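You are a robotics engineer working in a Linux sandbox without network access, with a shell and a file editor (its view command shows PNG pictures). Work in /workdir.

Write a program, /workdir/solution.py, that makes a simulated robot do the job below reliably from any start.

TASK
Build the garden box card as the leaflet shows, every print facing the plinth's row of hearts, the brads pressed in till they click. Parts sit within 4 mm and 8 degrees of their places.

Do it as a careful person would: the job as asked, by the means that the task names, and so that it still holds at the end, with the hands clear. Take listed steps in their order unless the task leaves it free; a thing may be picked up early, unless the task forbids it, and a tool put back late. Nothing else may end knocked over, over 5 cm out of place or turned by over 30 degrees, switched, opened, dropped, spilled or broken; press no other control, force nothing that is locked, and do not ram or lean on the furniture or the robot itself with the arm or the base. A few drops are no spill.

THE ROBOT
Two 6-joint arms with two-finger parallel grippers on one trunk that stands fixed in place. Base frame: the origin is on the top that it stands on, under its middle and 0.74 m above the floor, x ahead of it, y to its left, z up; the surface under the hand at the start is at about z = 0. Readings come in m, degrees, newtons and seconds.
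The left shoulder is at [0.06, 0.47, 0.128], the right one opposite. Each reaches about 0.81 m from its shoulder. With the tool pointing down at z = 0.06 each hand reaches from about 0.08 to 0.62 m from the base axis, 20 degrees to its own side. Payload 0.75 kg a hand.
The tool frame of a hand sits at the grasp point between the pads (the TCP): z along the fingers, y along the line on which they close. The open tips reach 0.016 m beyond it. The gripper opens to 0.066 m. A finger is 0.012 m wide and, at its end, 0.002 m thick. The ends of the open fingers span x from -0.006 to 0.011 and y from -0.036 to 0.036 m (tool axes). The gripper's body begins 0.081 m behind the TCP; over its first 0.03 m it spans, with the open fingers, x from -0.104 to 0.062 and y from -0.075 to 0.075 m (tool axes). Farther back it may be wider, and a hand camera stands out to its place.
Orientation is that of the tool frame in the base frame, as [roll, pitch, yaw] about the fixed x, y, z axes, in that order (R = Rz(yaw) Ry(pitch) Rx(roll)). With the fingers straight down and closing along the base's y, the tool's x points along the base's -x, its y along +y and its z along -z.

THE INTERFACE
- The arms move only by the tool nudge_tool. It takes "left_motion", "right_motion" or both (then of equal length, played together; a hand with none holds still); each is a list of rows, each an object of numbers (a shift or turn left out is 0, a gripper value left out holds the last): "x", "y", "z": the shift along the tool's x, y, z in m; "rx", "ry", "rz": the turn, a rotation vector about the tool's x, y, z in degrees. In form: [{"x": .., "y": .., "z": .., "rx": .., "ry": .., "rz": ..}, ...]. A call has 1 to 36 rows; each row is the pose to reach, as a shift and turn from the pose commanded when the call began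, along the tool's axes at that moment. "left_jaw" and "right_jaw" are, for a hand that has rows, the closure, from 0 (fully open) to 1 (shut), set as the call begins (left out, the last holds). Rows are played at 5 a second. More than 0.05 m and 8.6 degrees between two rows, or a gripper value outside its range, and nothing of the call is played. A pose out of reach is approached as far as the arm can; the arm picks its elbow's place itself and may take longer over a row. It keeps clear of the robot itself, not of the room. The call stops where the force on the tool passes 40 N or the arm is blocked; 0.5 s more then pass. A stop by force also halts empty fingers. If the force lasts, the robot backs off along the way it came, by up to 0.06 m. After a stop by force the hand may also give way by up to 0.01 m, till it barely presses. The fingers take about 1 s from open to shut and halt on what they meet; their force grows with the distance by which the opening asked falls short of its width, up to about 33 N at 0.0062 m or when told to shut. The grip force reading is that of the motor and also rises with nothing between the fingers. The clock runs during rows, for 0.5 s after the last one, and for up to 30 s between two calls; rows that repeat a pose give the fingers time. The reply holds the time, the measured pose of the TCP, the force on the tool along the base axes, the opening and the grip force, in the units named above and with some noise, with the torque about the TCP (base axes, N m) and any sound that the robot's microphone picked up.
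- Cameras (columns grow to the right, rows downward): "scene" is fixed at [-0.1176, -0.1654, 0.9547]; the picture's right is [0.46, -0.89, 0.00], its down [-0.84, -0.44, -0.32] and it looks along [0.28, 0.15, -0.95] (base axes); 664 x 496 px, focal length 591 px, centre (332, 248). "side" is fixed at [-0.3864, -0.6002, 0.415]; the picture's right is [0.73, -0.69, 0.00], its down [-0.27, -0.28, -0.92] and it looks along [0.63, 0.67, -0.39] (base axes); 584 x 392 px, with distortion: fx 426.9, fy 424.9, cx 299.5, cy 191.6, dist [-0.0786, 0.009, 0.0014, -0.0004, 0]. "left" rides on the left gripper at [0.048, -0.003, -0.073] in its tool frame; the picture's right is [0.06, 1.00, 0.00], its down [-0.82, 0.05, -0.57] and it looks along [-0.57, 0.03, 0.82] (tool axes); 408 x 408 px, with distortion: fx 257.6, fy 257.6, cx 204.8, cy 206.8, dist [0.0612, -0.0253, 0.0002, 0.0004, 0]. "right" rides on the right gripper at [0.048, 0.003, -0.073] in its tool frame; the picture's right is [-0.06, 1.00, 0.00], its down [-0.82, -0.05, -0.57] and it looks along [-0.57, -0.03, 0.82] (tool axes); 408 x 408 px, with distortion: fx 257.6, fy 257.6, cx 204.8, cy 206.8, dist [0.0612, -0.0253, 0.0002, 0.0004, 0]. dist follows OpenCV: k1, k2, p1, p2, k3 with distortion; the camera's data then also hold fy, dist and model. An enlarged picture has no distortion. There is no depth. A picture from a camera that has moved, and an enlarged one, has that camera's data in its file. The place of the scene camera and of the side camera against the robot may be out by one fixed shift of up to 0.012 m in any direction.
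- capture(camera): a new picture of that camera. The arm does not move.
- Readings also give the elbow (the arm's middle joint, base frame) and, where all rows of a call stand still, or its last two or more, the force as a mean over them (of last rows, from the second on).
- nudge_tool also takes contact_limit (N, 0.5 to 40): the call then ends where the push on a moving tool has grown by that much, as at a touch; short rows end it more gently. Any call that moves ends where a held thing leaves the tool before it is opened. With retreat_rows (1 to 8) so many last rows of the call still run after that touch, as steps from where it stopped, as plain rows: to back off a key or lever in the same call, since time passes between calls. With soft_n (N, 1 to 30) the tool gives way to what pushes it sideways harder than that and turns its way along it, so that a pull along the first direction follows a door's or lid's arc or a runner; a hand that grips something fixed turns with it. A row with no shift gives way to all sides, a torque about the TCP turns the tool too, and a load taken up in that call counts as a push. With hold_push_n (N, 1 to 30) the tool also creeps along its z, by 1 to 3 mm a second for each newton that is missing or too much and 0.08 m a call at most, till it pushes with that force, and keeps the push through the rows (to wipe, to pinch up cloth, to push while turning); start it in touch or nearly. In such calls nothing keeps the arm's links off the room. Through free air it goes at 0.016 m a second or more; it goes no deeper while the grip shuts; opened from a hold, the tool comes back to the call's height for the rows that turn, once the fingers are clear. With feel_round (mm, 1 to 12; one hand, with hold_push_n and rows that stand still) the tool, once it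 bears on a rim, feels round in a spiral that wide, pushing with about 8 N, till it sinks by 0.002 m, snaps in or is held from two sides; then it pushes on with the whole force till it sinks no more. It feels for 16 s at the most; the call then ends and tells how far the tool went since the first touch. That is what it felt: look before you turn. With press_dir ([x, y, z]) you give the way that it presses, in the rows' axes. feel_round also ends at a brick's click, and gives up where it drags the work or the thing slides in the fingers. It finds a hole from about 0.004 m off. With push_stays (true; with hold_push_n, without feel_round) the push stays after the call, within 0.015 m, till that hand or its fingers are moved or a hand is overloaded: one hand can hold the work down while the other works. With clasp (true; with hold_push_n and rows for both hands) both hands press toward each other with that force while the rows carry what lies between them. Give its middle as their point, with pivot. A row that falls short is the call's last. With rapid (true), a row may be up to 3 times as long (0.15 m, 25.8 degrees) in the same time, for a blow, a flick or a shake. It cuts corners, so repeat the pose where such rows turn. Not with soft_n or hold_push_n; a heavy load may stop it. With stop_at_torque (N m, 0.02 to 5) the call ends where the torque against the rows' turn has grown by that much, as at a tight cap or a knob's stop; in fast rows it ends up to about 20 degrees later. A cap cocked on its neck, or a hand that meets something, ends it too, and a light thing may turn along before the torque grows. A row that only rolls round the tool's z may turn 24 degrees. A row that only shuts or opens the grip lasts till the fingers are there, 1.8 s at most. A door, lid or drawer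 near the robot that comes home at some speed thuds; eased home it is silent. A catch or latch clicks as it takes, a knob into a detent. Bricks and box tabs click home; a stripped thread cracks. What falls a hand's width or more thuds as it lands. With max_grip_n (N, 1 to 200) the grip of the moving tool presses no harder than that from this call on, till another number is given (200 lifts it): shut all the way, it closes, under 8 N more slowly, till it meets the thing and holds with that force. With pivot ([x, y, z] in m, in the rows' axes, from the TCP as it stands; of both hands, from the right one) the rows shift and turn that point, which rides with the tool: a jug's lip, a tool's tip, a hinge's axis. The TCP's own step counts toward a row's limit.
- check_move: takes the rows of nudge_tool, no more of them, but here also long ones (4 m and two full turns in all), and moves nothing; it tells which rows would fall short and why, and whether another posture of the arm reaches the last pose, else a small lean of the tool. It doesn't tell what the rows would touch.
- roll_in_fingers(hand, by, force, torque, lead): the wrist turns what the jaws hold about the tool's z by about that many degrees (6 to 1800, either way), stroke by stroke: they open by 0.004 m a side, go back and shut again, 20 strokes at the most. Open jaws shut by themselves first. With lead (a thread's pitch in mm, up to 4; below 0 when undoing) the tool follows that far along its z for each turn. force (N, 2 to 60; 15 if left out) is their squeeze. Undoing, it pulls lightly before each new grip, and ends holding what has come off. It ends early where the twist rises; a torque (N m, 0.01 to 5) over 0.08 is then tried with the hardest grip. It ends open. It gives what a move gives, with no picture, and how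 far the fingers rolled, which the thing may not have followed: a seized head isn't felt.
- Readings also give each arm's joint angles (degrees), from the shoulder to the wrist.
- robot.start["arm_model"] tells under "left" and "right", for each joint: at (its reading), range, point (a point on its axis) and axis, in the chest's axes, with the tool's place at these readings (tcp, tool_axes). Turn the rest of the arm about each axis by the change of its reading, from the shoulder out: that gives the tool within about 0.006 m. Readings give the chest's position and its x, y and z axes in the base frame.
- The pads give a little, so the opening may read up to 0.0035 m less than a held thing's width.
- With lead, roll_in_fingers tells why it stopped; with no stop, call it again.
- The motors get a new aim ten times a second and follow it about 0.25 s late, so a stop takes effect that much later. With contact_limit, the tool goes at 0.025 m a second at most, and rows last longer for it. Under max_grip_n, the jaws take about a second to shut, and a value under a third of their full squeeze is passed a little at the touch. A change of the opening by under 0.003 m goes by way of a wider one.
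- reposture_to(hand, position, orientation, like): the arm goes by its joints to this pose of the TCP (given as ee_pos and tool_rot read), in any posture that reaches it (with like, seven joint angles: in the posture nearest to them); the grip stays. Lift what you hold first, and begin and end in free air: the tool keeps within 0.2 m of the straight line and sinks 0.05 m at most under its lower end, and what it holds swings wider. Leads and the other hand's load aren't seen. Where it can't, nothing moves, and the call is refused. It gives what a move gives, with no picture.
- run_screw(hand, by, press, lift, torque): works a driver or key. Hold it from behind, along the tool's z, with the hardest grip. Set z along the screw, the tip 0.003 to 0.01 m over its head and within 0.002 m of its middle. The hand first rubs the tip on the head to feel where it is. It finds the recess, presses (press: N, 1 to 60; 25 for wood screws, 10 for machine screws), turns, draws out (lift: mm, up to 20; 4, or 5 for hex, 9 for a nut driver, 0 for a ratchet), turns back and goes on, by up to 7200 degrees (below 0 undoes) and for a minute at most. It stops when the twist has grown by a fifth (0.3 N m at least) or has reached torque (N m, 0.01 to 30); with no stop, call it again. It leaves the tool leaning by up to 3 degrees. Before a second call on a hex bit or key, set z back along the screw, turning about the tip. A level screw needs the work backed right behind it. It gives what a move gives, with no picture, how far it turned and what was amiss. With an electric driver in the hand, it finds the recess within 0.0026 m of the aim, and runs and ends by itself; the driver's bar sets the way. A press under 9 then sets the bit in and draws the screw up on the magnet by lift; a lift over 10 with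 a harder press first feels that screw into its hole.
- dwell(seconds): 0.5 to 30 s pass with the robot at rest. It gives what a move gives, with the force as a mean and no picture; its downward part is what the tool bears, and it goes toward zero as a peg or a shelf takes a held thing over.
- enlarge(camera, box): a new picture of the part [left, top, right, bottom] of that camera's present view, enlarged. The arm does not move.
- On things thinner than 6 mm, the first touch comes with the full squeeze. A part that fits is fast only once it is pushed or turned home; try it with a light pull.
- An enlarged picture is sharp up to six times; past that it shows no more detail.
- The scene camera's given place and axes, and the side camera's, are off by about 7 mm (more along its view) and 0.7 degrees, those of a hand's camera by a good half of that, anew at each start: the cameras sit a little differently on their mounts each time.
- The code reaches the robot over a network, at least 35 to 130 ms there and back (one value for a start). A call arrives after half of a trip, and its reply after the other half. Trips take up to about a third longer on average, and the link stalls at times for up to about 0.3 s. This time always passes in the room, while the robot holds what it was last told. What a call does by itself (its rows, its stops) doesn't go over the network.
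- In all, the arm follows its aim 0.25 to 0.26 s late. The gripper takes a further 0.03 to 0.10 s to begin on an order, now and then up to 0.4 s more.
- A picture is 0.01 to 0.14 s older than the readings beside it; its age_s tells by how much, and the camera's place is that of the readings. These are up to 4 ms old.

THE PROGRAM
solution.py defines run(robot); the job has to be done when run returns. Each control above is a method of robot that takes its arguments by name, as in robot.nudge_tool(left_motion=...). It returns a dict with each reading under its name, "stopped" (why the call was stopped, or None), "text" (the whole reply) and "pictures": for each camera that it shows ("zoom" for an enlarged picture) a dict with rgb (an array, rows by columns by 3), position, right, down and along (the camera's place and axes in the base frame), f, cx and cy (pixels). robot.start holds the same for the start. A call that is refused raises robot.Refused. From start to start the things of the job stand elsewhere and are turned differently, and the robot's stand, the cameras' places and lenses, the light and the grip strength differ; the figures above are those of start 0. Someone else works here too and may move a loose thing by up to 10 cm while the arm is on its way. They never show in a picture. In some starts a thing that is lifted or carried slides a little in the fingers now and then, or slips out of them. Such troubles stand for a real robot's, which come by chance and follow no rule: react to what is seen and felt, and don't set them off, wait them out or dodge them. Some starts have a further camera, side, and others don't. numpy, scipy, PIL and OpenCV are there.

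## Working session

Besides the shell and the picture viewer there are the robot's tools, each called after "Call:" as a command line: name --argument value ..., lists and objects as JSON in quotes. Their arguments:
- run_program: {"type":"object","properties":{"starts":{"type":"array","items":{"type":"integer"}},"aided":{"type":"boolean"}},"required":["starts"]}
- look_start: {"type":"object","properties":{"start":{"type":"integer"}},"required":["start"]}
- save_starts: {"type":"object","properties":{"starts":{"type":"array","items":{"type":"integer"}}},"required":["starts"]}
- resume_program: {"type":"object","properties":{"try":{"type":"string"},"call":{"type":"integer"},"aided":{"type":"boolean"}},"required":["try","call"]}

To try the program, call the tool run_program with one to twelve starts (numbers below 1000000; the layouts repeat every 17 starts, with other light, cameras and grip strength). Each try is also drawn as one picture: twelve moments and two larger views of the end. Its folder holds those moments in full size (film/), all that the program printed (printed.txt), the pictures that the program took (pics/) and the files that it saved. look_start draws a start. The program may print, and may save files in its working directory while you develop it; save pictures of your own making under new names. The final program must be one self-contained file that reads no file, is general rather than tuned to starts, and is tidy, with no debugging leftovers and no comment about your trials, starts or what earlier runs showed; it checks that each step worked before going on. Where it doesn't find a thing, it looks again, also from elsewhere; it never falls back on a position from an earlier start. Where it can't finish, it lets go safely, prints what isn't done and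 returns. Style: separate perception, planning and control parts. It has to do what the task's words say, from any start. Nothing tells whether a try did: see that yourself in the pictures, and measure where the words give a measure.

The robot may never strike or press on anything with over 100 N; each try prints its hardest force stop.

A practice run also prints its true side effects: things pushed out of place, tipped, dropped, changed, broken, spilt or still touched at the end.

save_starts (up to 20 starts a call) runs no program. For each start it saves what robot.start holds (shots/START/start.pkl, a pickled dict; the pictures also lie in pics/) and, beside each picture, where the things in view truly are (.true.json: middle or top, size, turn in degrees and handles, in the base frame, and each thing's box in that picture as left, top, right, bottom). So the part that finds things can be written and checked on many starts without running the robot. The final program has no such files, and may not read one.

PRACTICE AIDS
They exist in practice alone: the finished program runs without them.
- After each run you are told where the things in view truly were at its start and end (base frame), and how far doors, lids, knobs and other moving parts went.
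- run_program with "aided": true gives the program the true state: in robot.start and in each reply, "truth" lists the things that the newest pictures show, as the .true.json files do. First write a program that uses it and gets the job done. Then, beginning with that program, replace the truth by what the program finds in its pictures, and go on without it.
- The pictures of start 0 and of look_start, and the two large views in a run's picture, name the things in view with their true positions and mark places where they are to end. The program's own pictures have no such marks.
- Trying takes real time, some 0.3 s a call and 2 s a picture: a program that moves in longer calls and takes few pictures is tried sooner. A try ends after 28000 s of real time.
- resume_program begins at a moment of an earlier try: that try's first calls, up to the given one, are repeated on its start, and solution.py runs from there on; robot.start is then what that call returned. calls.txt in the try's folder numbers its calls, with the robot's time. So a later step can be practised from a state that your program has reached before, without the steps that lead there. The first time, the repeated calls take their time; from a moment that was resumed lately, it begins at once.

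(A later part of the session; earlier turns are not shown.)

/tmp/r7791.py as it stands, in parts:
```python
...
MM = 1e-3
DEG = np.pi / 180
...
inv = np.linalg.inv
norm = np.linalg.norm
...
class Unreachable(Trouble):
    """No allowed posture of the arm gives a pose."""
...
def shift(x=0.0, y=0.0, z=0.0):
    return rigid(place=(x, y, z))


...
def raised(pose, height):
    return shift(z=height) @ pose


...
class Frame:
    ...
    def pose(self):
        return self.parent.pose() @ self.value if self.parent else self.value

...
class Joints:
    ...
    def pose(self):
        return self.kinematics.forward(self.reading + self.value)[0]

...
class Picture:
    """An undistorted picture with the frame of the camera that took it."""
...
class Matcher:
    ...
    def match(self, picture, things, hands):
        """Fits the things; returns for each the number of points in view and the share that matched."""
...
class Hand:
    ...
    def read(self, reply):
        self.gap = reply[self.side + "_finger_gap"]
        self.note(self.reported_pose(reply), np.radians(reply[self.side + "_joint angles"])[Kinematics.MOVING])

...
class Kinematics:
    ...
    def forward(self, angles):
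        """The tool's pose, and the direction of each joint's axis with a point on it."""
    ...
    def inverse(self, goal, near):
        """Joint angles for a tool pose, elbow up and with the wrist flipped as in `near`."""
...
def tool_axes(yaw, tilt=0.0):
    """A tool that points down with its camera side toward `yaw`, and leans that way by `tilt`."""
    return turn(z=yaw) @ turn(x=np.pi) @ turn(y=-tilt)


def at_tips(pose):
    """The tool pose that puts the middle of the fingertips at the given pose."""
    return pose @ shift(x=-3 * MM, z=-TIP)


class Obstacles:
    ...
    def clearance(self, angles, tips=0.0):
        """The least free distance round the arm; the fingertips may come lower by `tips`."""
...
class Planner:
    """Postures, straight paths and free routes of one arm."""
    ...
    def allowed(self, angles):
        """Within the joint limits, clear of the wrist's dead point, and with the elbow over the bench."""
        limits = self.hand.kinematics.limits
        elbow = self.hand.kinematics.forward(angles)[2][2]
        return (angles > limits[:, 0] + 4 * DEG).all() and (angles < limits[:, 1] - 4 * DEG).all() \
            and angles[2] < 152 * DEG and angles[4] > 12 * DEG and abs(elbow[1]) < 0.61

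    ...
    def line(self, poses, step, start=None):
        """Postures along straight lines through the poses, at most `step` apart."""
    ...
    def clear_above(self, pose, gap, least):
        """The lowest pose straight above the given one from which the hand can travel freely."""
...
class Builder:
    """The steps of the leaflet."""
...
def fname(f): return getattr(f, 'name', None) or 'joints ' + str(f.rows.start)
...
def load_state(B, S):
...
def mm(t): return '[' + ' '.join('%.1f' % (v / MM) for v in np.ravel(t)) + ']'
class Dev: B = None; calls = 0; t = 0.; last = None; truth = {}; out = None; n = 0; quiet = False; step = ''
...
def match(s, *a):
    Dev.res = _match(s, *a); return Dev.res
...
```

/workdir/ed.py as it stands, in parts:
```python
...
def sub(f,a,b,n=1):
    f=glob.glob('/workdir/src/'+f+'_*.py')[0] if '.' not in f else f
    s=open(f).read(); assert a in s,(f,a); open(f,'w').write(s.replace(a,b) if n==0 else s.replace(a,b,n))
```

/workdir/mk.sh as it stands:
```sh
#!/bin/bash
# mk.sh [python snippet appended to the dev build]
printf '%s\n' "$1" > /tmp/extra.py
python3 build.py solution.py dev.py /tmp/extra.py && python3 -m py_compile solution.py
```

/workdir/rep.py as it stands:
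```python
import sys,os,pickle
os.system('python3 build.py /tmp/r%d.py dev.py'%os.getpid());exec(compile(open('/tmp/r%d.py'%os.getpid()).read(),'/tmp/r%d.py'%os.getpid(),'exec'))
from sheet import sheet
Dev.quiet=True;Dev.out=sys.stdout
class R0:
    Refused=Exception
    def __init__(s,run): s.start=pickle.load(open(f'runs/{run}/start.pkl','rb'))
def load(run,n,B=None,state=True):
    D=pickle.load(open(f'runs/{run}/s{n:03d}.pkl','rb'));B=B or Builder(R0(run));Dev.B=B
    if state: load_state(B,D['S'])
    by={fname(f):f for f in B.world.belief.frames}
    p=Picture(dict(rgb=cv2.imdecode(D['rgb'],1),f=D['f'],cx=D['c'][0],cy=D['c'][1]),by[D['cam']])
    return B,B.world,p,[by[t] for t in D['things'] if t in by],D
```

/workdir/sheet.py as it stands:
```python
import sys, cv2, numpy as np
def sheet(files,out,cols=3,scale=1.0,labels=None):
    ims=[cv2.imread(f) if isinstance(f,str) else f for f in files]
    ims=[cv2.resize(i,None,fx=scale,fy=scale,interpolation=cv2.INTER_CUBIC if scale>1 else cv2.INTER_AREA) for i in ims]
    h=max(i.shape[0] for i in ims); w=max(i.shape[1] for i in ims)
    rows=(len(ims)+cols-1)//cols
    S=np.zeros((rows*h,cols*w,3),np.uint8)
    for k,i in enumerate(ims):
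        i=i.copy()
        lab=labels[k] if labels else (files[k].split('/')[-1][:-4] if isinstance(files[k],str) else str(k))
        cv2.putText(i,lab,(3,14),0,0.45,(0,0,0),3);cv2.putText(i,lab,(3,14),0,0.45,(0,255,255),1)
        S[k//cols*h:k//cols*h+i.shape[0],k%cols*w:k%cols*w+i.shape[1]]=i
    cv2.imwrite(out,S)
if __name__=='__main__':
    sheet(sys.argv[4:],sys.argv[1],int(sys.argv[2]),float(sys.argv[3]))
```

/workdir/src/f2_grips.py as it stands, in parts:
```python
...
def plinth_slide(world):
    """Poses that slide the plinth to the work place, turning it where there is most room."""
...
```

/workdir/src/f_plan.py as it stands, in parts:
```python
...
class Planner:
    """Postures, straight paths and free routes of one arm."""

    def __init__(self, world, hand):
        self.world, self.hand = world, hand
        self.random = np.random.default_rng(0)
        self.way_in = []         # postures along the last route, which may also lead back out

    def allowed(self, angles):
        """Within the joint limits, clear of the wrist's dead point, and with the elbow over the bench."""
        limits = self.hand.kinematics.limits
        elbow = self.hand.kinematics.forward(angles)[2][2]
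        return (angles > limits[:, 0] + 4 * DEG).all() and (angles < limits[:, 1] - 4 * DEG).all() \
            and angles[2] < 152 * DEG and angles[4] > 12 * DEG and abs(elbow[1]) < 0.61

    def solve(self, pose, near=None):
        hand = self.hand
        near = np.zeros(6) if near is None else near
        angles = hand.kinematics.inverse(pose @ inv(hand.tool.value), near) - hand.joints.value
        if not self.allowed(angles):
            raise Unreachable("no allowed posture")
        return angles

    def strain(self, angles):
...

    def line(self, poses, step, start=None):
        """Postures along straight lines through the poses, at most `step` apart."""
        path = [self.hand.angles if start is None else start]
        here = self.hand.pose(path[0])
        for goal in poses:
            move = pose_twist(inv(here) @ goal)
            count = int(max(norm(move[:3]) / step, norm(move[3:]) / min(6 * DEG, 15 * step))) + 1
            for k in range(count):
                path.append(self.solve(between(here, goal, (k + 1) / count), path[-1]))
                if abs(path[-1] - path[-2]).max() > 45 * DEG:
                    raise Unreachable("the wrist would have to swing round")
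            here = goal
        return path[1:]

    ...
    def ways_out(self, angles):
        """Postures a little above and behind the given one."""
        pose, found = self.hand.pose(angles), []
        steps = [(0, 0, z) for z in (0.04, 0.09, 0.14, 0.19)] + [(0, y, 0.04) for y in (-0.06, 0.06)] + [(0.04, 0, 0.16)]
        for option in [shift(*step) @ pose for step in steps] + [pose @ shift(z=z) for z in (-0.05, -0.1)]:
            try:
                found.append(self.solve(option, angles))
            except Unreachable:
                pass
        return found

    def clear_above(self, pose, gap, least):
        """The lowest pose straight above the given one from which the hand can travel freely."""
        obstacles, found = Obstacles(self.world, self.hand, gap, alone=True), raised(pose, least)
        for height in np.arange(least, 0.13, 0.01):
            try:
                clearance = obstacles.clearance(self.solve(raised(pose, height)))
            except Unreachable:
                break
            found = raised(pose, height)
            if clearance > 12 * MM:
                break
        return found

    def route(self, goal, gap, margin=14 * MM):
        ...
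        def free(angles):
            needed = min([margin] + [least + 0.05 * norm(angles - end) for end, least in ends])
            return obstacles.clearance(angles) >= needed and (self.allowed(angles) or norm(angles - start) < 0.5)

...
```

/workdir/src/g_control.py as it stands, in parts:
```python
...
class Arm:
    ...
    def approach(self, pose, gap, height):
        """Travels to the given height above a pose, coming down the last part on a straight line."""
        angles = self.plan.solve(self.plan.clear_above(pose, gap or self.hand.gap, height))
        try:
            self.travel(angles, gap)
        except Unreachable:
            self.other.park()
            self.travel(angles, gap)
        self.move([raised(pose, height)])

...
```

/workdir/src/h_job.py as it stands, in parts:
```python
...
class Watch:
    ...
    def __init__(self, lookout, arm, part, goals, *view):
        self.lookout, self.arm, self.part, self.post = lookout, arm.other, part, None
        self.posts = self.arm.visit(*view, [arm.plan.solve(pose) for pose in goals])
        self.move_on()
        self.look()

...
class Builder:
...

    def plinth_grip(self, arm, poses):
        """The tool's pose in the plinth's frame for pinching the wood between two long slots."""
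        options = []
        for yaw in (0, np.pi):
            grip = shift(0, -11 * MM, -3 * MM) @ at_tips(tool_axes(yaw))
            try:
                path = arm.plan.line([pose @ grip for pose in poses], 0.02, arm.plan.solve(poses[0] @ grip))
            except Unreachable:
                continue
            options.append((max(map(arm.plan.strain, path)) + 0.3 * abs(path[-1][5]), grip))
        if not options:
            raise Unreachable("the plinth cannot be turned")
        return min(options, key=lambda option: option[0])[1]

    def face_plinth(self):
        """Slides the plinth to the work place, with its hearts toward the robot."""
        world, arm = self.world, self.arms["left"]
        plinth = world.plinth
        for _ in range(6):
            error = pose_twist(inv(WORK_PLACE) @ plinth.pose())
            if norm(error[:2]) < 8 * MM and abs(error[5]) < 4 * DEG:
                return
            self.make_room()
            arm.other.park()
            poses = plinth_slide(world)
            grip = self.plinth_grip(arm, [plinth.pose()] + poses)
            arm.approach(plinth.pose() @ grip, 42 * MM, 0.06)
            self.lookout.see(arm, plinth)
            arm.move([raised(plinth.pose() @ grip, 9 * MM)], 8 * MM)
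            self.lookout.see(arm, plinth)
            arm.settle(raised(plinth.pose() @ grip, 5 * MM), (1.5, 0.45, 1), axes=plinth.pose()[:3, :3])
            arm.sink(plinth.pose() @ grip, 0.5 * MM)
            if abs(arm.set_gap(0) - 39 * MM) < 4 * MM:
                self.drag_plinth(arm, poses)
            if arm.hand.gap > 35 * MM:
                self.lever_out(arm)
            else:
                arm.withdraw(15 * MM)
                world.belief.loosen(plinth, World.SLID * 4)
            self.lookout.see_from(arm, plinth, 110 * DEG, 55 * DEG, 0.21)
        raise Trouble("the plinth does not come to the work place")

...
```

```bash
cd /workdir && cat > /tmp/e1.py <<'EOF'
from ed import sub
sub('f','''    def allowed(self, angles):
        """Within the joint limits, clear of the wrist's dead point, and with the elbow over the bench."""
        limits = self.hand.kinematics.limits
        elbow = self.hand.kinematics.forward(angles)[2][2]
        return (angles > limits[:, 0] + 4 * DEG).all() and (angles < limits[:, 1] - 4 * DEG).all() \\
            and angles[2] < 152 * DEG and angles[4] > 12 * DEG and abs(elbow[1]) < 0.61

    def solve(self, pose, near=None):
        hand = self.hand
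        near = np.zeros(6) if near is None else near
        angles = hand.kinematics.inverse(pose @ inv(hand.tool.value), near) - hand.joints.value
        if not self.allowed(angles):
            raise Unreachable("no allowed posture")
        return angles
''','''    def allowed(self, angles, leeway=0.0):
        """Within the joint limits, clear of the wrist's dead point, and with the elbow over the bench."""
        low, high = self.hand.kinematics.limits.T
        elbow = self.hand.kinematics.forward(angles)[2][2]
        return np.minimum(angles - low, high - angles).min() > 5 * DEG - leeway and angles[2] < 152 * DEG + leeway \\
            and angles[4] > 12 * DEG - leeway / 2 and abs(elbow[1]) < 0.61 + 0.1 * leeway

    def solve(self, pose, near=None, leeway=0.0):
        hand = self.hand
        near = np.zeros(6) if near is None else near
        angles = hand.kinematics.inverse(pose @ inv(hand.tool.value), near) - hand.joints.value
        if not self.allowed(angles, leeway):
            raise Unreachable("no allowed posture")
        return np.clip(angles, *(hand.kinematics.limits + (1.5 * DEG, -1.5 * DEG)).T)
''')
sub('f','''    """Postures, straight paths and free routes of one arm."""
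''','''    """Postures, straight paths and free routes of one arm."""

    LEEWAY = 9 * DEG     # a motion under way may come so much nearer to the limits than a plan may
''')
sub('f','''    def line(self, poses, step, start=None):''','''    def line(self, poses, step, start=None, leeway=LEEWAY):''')
sub('f','''(k + 1) / count), path[-1]))''','''(k + 1) / count), path[-1], leeway))''')
sub('f','''found.append(self.solve(option, angles))''','''found.append(self.solve(option, angles, self.LEEWAY / 3))''')
sub('f','''obstacles.clearance(self.solve(raised(pose, height)))''','''obstacles.clearance(self.solve(raised(pose, height), leeway=self.LEEWAY / 3))''')
sub('f','''            return obstacles.clearance(angles) >= needed and (self.allowed(angles) or norm(angles - start) < 0.5)''',
'''            near_end = min(norm(angles - start), norm(angles - goal)) < 0.5
            return obstacles.clearance(angles) >= needed and (near_end or self.allowed(angles, self.LEEWAY / 3))''')
sub('g','''self.plan.solve(self.plan.clear_above(pose, gap or self.hand.gap, height))''','''self.plan.solve(self.plan.clear_above(pose, gap or self.hand.gap, height), leeway=Planner.LEEWAY)''')
sub('h','''[arm.plan.solve(pose) for pose in goals]''','''[arm.plan.solve(pose, leeway=Planner.LEEWAY) for pose in goals]''')
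s=open('/workdir/src/h_job.py').read()
a=s.index('    def plinth_grip(self'); b=s.index('    def face_plinth(self)')
open('/workdir/src/h_job.py','w').write(s[:a]+s[b:])
sub('h','''            poses = plinth_slide(world)
            grip = self.plinth_grip(arm, [plinth.pose()] + poses)
''','''            grip, poses = plinth_grip(arm.plan, plinth_slide(world))
''')
s=open('/workdir/src/f2_grips.py').read()
s+='''

def plinth_grip(planner, poses):
    """The tool's pose on the plinth for pinching the wood between two long slots, and the poses it can go through."""
    start, options = planner.world.plinth.pose(), []
    for yaw, (penalty, way) in itertools.product((0, np.pi), ((0, poses), (2, poses[:len(poses) // 2]))):
        grip = shift(0, -11 * MM, -3 * MM) @ at_tips(tool_axes(yaw))
        with suppress(Unreachable):
            path = planner.line([pose @ grip for pose in [start] + way], 0.02, planner.solve(start @ grip), 0)
            options.append((max(map(planner.strain, path)) + 0.3 * abs(path[-1][5]) + penalty, grip, way))
    if not options:
        raise Unreachable("the plinth cannot be turned")
    return min(options, key=lambda option: option[0])[1:]
'''
open('/workdir/src/f2_grips.py','w').write(s)
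EOF
PYTHONPATH=. python3 /tmp/e1.py && cat build.py && cat mock.py && ./mk.sh ""
```

```text
import sys,re,glob
out=sys.argv[1];files=sorted(glob.glob('src/*.py'),key=lambda f:f.replace('_','0_',1) if f[5]=='_' else f)+sys.argv[2:]
s='\n\n\n'.join(t for t in (open(f).read().strip('\n') for f in files) if t)+'\n'
open(out,'w').write(s)
import sys,pickle,json,time,os,traceback
os.system('python3 build.py /tmp/s%d.py'%os.getpid());exec(compile(open('/tmp/s%d.py'%os.getpid()).read(),'/tmp/s%d.py'%os.getpid(),'exec'));exec(open('truth.py').read())
Slack.lead=lambda s,d:np.zeros(6);Slack.learn=lambda *a:None
class Mock:
    class Refused(Exception): pass
    def __init__(s,n):
        s.start=pickle.load(open(f'shots/{n}/start.pkl','rb'));s.k={h:Kinematics(s.start,h) for h in('left','right')}
        s.q={h:s.k[h].home.copy() for h in s.k};s.gap={h:.066 for h in s.k};s.t=0;s.calls=0;s.pics=0
        s.truth=layout_truth(json.load(open(f'shots/{n}/pics/000_scene.true.json'))['things'])
    def reply(s):
        r={'stopped':None,'text':'heard: snap','time_s':s.t};s.calls+=1
        for h in s.k:
            P=s.k[h].forward(s.q[h])[0];r[h+'_ee_pos']=P[:3,3];r[h+'_tool_rot']=Rotation.from_matrix(P[:3,:3]).as_euler('xyz',degrees=True)
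            r[h+'_joint angles']=np.insert(np.degrees(s.q[h]),2,0);r[h+'_finger_gap']=s.gap[h];r[h+'_force']=[0,0,0]
        return r
    def reposture_to(s,hand,position,orientation,like): s.q[hand]=np.radians(like)[Kinematics.MOVING];return s.reply()
    def nudge_tool(s,**kw):
        for h in s.k:
            if h+'_motion' not in kw: continue
            P=s.k[h].forward(s.q[h])[0];prev=np.eye(4);assert len(kw[h+'_motion'])<=36
            for r in kw[h+'_motion']:
                D=twist_pose(np.array([r[k] for k in('x','y','z','rx','ry','rz')])*np.repeat((1,DEG),3));d=pose_twist(inv(prev)@D);prev=D
                assert norm(d[:3])<.05 and norm(d[3:])<8.6*DEG
                for _ in range(4): s.q[h]=s.k[h].refine(P@D,s.q[h])
            s.t+=.6+.2*len(kw[h+'_motion'])
            if h+'_jaw' in kw:
                g=(1-kw[h+'_jaw'])*.066;s.gap[h]=g if g>0 else (.0515 if s.gap[h]>.05 else .039 if s.gap[h]>.035 else .0175 if s.gap[h]>.017 else .0016 if s.gap[h]>.001 else 0)
        return s.reply()
    def enlarge(s,camera,box):
        s.pics+=1;r=s.reply();r['pictures']={'zoom':dict(rgb=np.zeros((8,8,3),np.uint8),f=1,cx=0,cy=0)}
        if camera in s.k: C=s.k[camera].forward(s.q[camera])[0]@B.world.hands[camera].mount;r['pictures']['zoom'].update(right=C[:3,0],down=C[:3,1],along=C[:3,2],position=C[:3,3])
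        return r
def conf(s,p,things,*a,**k):
    for t in things:
        if t.parent is s.plinth and t.name in PLINTH_SEATS: t.value=at_height(t.value,0)
    return 1.
World.confirm=conf
def search(s,p,f,yaws):
    if f.name in R.truth: f.value=R.truth[f.name]
    return True
World.search=search
ci=CardPlan.__init__
def cp(s,planner,card):
    ci(s,planner,card)
    if V: U=turn(x=90*DEG)@s.grip@shift(3*MM,0,TIP);print('   ',card.name,(U[:3,3]/MM).round(),'tilt',np.degrees(np.arcsin(U[0,2])).round(),'cam',np.sign(U[0,0]),'early',s.early,round(finger_room(planner.world.plinth.pose()@over_seat(s.seat,s.early,s.lean)@s.grip,.006,edge_points(planner.world.load(planner.world.plinth)))*1e3,1),'seat',np.degrees(heading(s.seat)).round(),np.degrees(planner.solve(planner.world.plinth.pose()@s.seat@s.grip)).round(),np.degrees(planner.solve(card.pose()@s.grip)).round())
CardPlan.__init__=cp
def why(o,q):
    pose,links=o.links(o.hand,q);P=np.r_[apply(pose,o.points),links];out=abs(P@o.turns+o.shifts)-o.halves;D=norm(np.maximum(out,0),axis=2)+np.minimum(out.max(2),0);D[:,-7:]-=.04
    b,p=np.unravel_index(D.argmin(),D.shape);to=norm(P[:,None]-o.other_links,axis=2).min(1)
    return f'clear {o.clearance(q):.3f} box {b}/{len(D)} {(o.halves[b,0]*2e3).round()} at {P[p].round(3)} pt {p}/{len(P)} d {D.min():.3f} links {to[:-7].min():.3f} {to[-7:].min():.3f}'
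r0=Planner.route
def rt(s,goal,gap,**k):
    try: return r0(s,goal,gap,**k)
    except Unreachable as e:
        o=Obstacles(s.world,s.hand,gap);print('  route',s.hand.side,e,'\n     start',why(o,s.hand.angles),'\n     goal',why(o,goal),[h.pose()[:3,3].round(3) for h in s.world.hands.values()]);raise
Planner.route=rt
v0=Planner.views
def vw(s,t,*a):
    n=0
    for q in v0(s,t,*a):
        n+=1
        if V: e=(s.hand.pose(q)@s.hand.camera.value)[:3,3]-t;print('      view',s.hand.side,np.degrees(a[:2]).round(),'->',np.degrees([np.arctan2(e[1],e[0]),np.arcsin(e[2]/norm(e))]).round(),norm(e).round(2),np.degrees(q).round())
        yield q
    if n==0: print('      NO VIEW',s.hand.side,t.round(3),np.degrees(a[:2]).round())
Planner.views=vw
_bs=brad_spots
def brad_spots(world,picture):
    if not hasattr(R,'brads'):
        R.brads=[brad_at_rest(*p[:2],0,UPRIGHT,0) for p in _bs(world,Picture(R.start['pictures']['scene'],world.fixed_cameras['scene'])) if world.level_at(p)==0]
        R.brads+=[brad_at_rest(.3,-.33+.04*k,0,UPRIGHT,0) for k in range(3-len(R.brads))]
        if 'l' in sys.argv: R.brads=[brad_at_rest(*p[:2,3],0,t,np.random.rand()*6.28) for p,t in zip(R.brads,np.random.permutation([LYING,LYING,UPTURNED]))]
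    return [np.r_[p[:2,3],.011] for p in R.brads]
class FS: scores=np.ones(1);picture=None
def sight_brad(world,picture,spot):
    k=np.argmin([norm(p[:2,3]-spot[:2]) for p in R.brads]);S=FS();S.poses=[R.brads[k]];R.k_=k;return S
_tb=Builder.take_brad
def tb(s,brad,holes):
    _tb(s,brad,holes);R.brads.pop(R.k_);p=s.plans[brad]
    if V or 1: print('    brad',p.side,p.angle,(p.source[:3,3]/MM).round(),'seat' if p.rest is None else ('rest',(p.rest[:3,3]/MM).round(),p.rest[:3,2].round(1)))
    if p.rest is not None: R.brads.append(p.rest)
Builder.take_brad=tb
V='v' in sys.argv
for n in [int(a) for a in sys.argv[1:] if a.isdigit()]:
    R=Mock(n);B=Builder(R);t0=time.time()
    for name,step in B.steps():
        t=time.time();c=R.calls;ts=R.t
        try: step()
        except Trouble as e: print(n,name,'FAILED',e,[f'{f.name}:{f.lineno}' for f in traceback.extract_tb(e.__traceback__)][1:]);break
        if V: print(name,R.calls-c,round(R.t-ts),round(time.time()-t,1))
    print('layout',n,R.calls,R.pics,round(R.t),round(time.time()-t0),flush=True)
```

```bash
cd /workdir && cat > dr.py <<'EOF'
exec(open('rep.py').read())
import glob,re
def drops():
    out=[]
    for f in sorted(glob.glob('runs/024_start*/d*_0.pkl')):
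        m=re.match(r'runs/(.*)/d(\d+)_0',f); out.append((m[1],int(m[2])))
    return out
def dload(run,n,k,B=None,state=True):
    D=pickle.load(open(f'runs/{run}/d{n}_{k}.pkl','rb'));B=B or Builder(R0(run));Dev.B=B
    if state: load_state(B,D['S'])
    by={fname(f):f for f in B.world.belief.frames}
    p=Picture(dict(rgb=cv2.imdecode(D['rgb'],1),f=D['f'],cx=D['c'][0],cy=D['c'][1]),by[D['cam']])
    return B,B.world,p,by[D['part']],D
EOF
cat > /tmp/t.py <<'EOF'
exec(open('dr.py').read())
for i,(run,n) in enumerate(drops()):
    fs=sorted(glob.glob(f'runs/{run}/d{n}_*.pkl'))
    Ds=[pickle.load(open(f,'rb')) for f in fs];D=Ds[-1]
    T=[t for d in Ds for t in d['truth'] if D['part'].split()[0] in t['name'] and (len(D['part'].split())==1 or 'wall' in t['name'] or 'flower' in t['name'])]
    if i==0: print([t['name'] for t in Ds[0]['truth']]); print(T[0])
    print(i,run,n,D['part'],[d['cam'][:2] for d in Ds],mm(D['was'][:3,3]),{(t['name'],tuple(t['centre']),t.get('tilt'),t['yaw']) for t in T[-1:]})
EOF
python3 /tmp/t.py
```

```text
['slotted plinth', 'sky panel', 'tree cut-out', 'cloud cut-out', 'sun cut-out', 'hill strip', 'pink flower cut-out', 'orange flower cut-out', 'butterfly cut-out', 'red flower cut-out', 'meadow strip', 'hello banner', 'dotted side wall', 'dotted side wall', 'roof strip', 'pink brad']
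{'name': 'sky panel', 'centre': [0.156, 0.07, 0.019], 'size': [0.132, 0.002, 0.118], 'yaw': -89.0, 'tilt': 90, 'foot_top_z': [0.018, 0.02]}
0 024_start13 1 sky ['sc', 'si', 'le', 'le', 'le'] [224.9 56.7 50.0] {('sky panel', (0.156, 0.07, 0.019), 90, -89.0)}
1 024_start18 1 sky ['sc', 'si', 'le', 'le', 'le'] [222.1 59.8 52.4] {('sky panel', (0.277, 0.078, 0.014), 103, -89.0)}
2 024_start18 2 tree ['sc', 'si', 'le', 'le', 'le'] [196.7 103.1 48.0] {('tree cut-out', (0.166, 0.099, 0.019), 90, -115.0)}
3 024_start21 1 tree ['sc', 'si', 'ri', 'ri', 'ri'] [282.0 -170.6 160.9] {('tree cut-out', (0.317, -0.219, 0.018), 99, -90.0)}
4 024_start21 2 cloud ['sc', 'si', 'ri', 'ri', 'ri'] [292.6 -236.3 83.2] {('cloud cut-out', (0.252, -0.292, 0.021), 90, -79.0)}
5 024_start21 3 orange flower ['sc', 'si', 'ri', 'ri', 'ri'] [231.9 -291.5 76.2] {('orange flower cut-out', (0.164, -0.335, 0.028), 79, -90.0)}
6 024_start22 1 cloud ['sc', 'si', 'ri', 'ri', 'ri'] [243.2 -81.3 93.6] {('cloud cut-out', (0.202, -0.136, 0.001), 90, -92.0)}
7 024_start22 2 butterfly ['sc', 'si', 'ri', 'ri', 'ri'] [187.9 -124.8 102.3] {('butterfly cut-out', (0.18, -0.229, 0.024), 94, -20.0)}
8 024_start22 3 red flower ['sc', 'si', 'ri', 'ri', 'ri'] [172.3 -59.2 57.3] {('red flower cut-out', (0.207, -0.104, 0.001), 90, -114.0)}
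9 024_start22 4 meadow ['sc', 'si', 'le', 'le', 'le'] [106.1 142.5 63.0] {('meadow strip', (0.097, 0.167, 0.035), 25, -91.0)}
10 024_start26 1 tree ['sc', 'si', 'ri', 'ri', 'ri'] [235.3 22.5 144.8] {('tree cut-out', (0.225, -0.037, 0.01), 85, -100.0)}
11 024_start26 2 cloud ['sc', 'si', 'ri', 'ri', 'ri'] [256.3 -80.1 96.0] {('cloud cut-out', (0.214, -0.127, 0.001), 90, -88.0)}
12 024_start26 3 butterfly ['sc', 'si', 'le', 'le', 'le'] [153.9 47.5 54.9] {('butterfly cut-out', (0.105, 0.038, 0.013), 107, -154.0)}
13 024_start26 4 banner ['sc', 'si', 'le', 'le', 'le'] [106.4 101.5 106.6] {('hello banner', (0.083, 0.123, 0.003), 87, -57.0)}
14 024_start29 1 sky ['sc', 'si', 'le', 'le', 'le'] [183.4 168.3 85.3] {('sky panel', (0.159, 0.201, 0.053), 57, -99.0)}
15 024_start31 1 butterfly ['sc', 'si', 'le', 'le', 'le'] [157.9 42.6 51.2] {('butterfly cut-out', (0.124, 0.029, 0.019), 116, -94.0)}
16 024_start31 2 red flower ['sc', 'si', 'ri', 'ri', 'ri'] [189.1 -54.7 56.1] {('red flower cut-out', (0.161, -0.102, 0.001), 90, -89.0)}
17 024_start31 3 meadow ['sc', 'si', 'le', 'le', 'le'] [112.5 117.4 60.4] {('meadow strip', (0.096, 0.152, 0.033), 20, -87.0)}
18 024_start33 1 cloud ['sc', 'si', 'ri', 'ri', 'ri'] [251.8 -82.1 95.5] {('cloud cut-out', (0.27, -0.088, 0.014), 84, -90.0)}
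19 024_start33 2 pink flower ['sc', 'si', 'ri', 'ri', 'ri'] [223.1 -32.9 134.6] {('pink flower cut-out', (0.238, -0.112, 0.012), 85, -91.0)}
20 024_start33 3 red flower ['sc', 'si', 'ri', 'ri', 'ri'] [188.2 -66.9 57.5] {('red flower cut-out', (0.206, -0.154, 0.021), 90, -168.0)}
21 024_start33 4 banner ['sc', 'si', 'le', 'le', 'le'] [104.0 77.1 56.6] {('hello banner', (0.101, 0.115, 0.001), 90, -92.0)}
22 024_start33 5 roof ['sc', 'si', 'ri', 'ri', 'ri'] [131.5 -152.0 163.4] {('roof strip', (0.123, -0.17, 0.025), 8, -48.0)}
23 024_start7 1 sky ['sc', 'si', 'le', 'le', 'le'] [226.8 59.1 47.7] {('sky panel', (0.285, 0.079, 0.014), 102, -92.0)}
24 024_start7 2 tree ['sc', 'si', 'ri', 'ri', 'ri'] [264.0 -219.9 61.4] {('tree cut-out', (0.248, -0.268, 0.057), 2, -89.0)}
25 024_start7 3 red flower ['sc', 'si', 'ri', 'ri', 'ri'] [168.2 -13.5 55.8] {('red flower cut-out', (0.221, -0.057, 0.001), 90, -89.0)}
26 024_start7 4 meadow ['sc', 'si', 'le', 'le', 'le'] [116.4 109.0 58.5] {('meadow strip', (0.106, 0.142, 0.031), 16, -91.0)}
27 024_start7 5 left wall ['sc', 'si', 'le', 'le', 'le'] [195.8 148.4 133.1] set()
```

```bash
cd /workdir && cat > /tmp/t.py <<'EOF'
exec(open('dr.py').read())
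for tag,k in (('a',0),('b',3)):
    ims=[]
    for i,(run,n) in enumerate(drops()):
        D=pickle.load(open(f'runs/{run}/d{n}_{k}.pkl','rb'));im=cv2.imdecode(D['rgb'],1)[...,::-1]
        h,w=im.shape[:2];im=im[:,(w-h)//2:(w+h)//2];im=cv2.resize(im,(280,280),interpolation=cv2.INTER_AREA).copy()
        cv2.putText(im,f"{i} {D['part']}",(3,15),0,.55,(0,0,255),2);ims.append(im)
    cv2.imwrite(f'/tmp/dm{tag}.png',np.vstack([np.hstack(ims[r*7:r*7+7]) for r in range(4)]))
EOF
python3 /tmp/t.py
```

```text
(no output)
```

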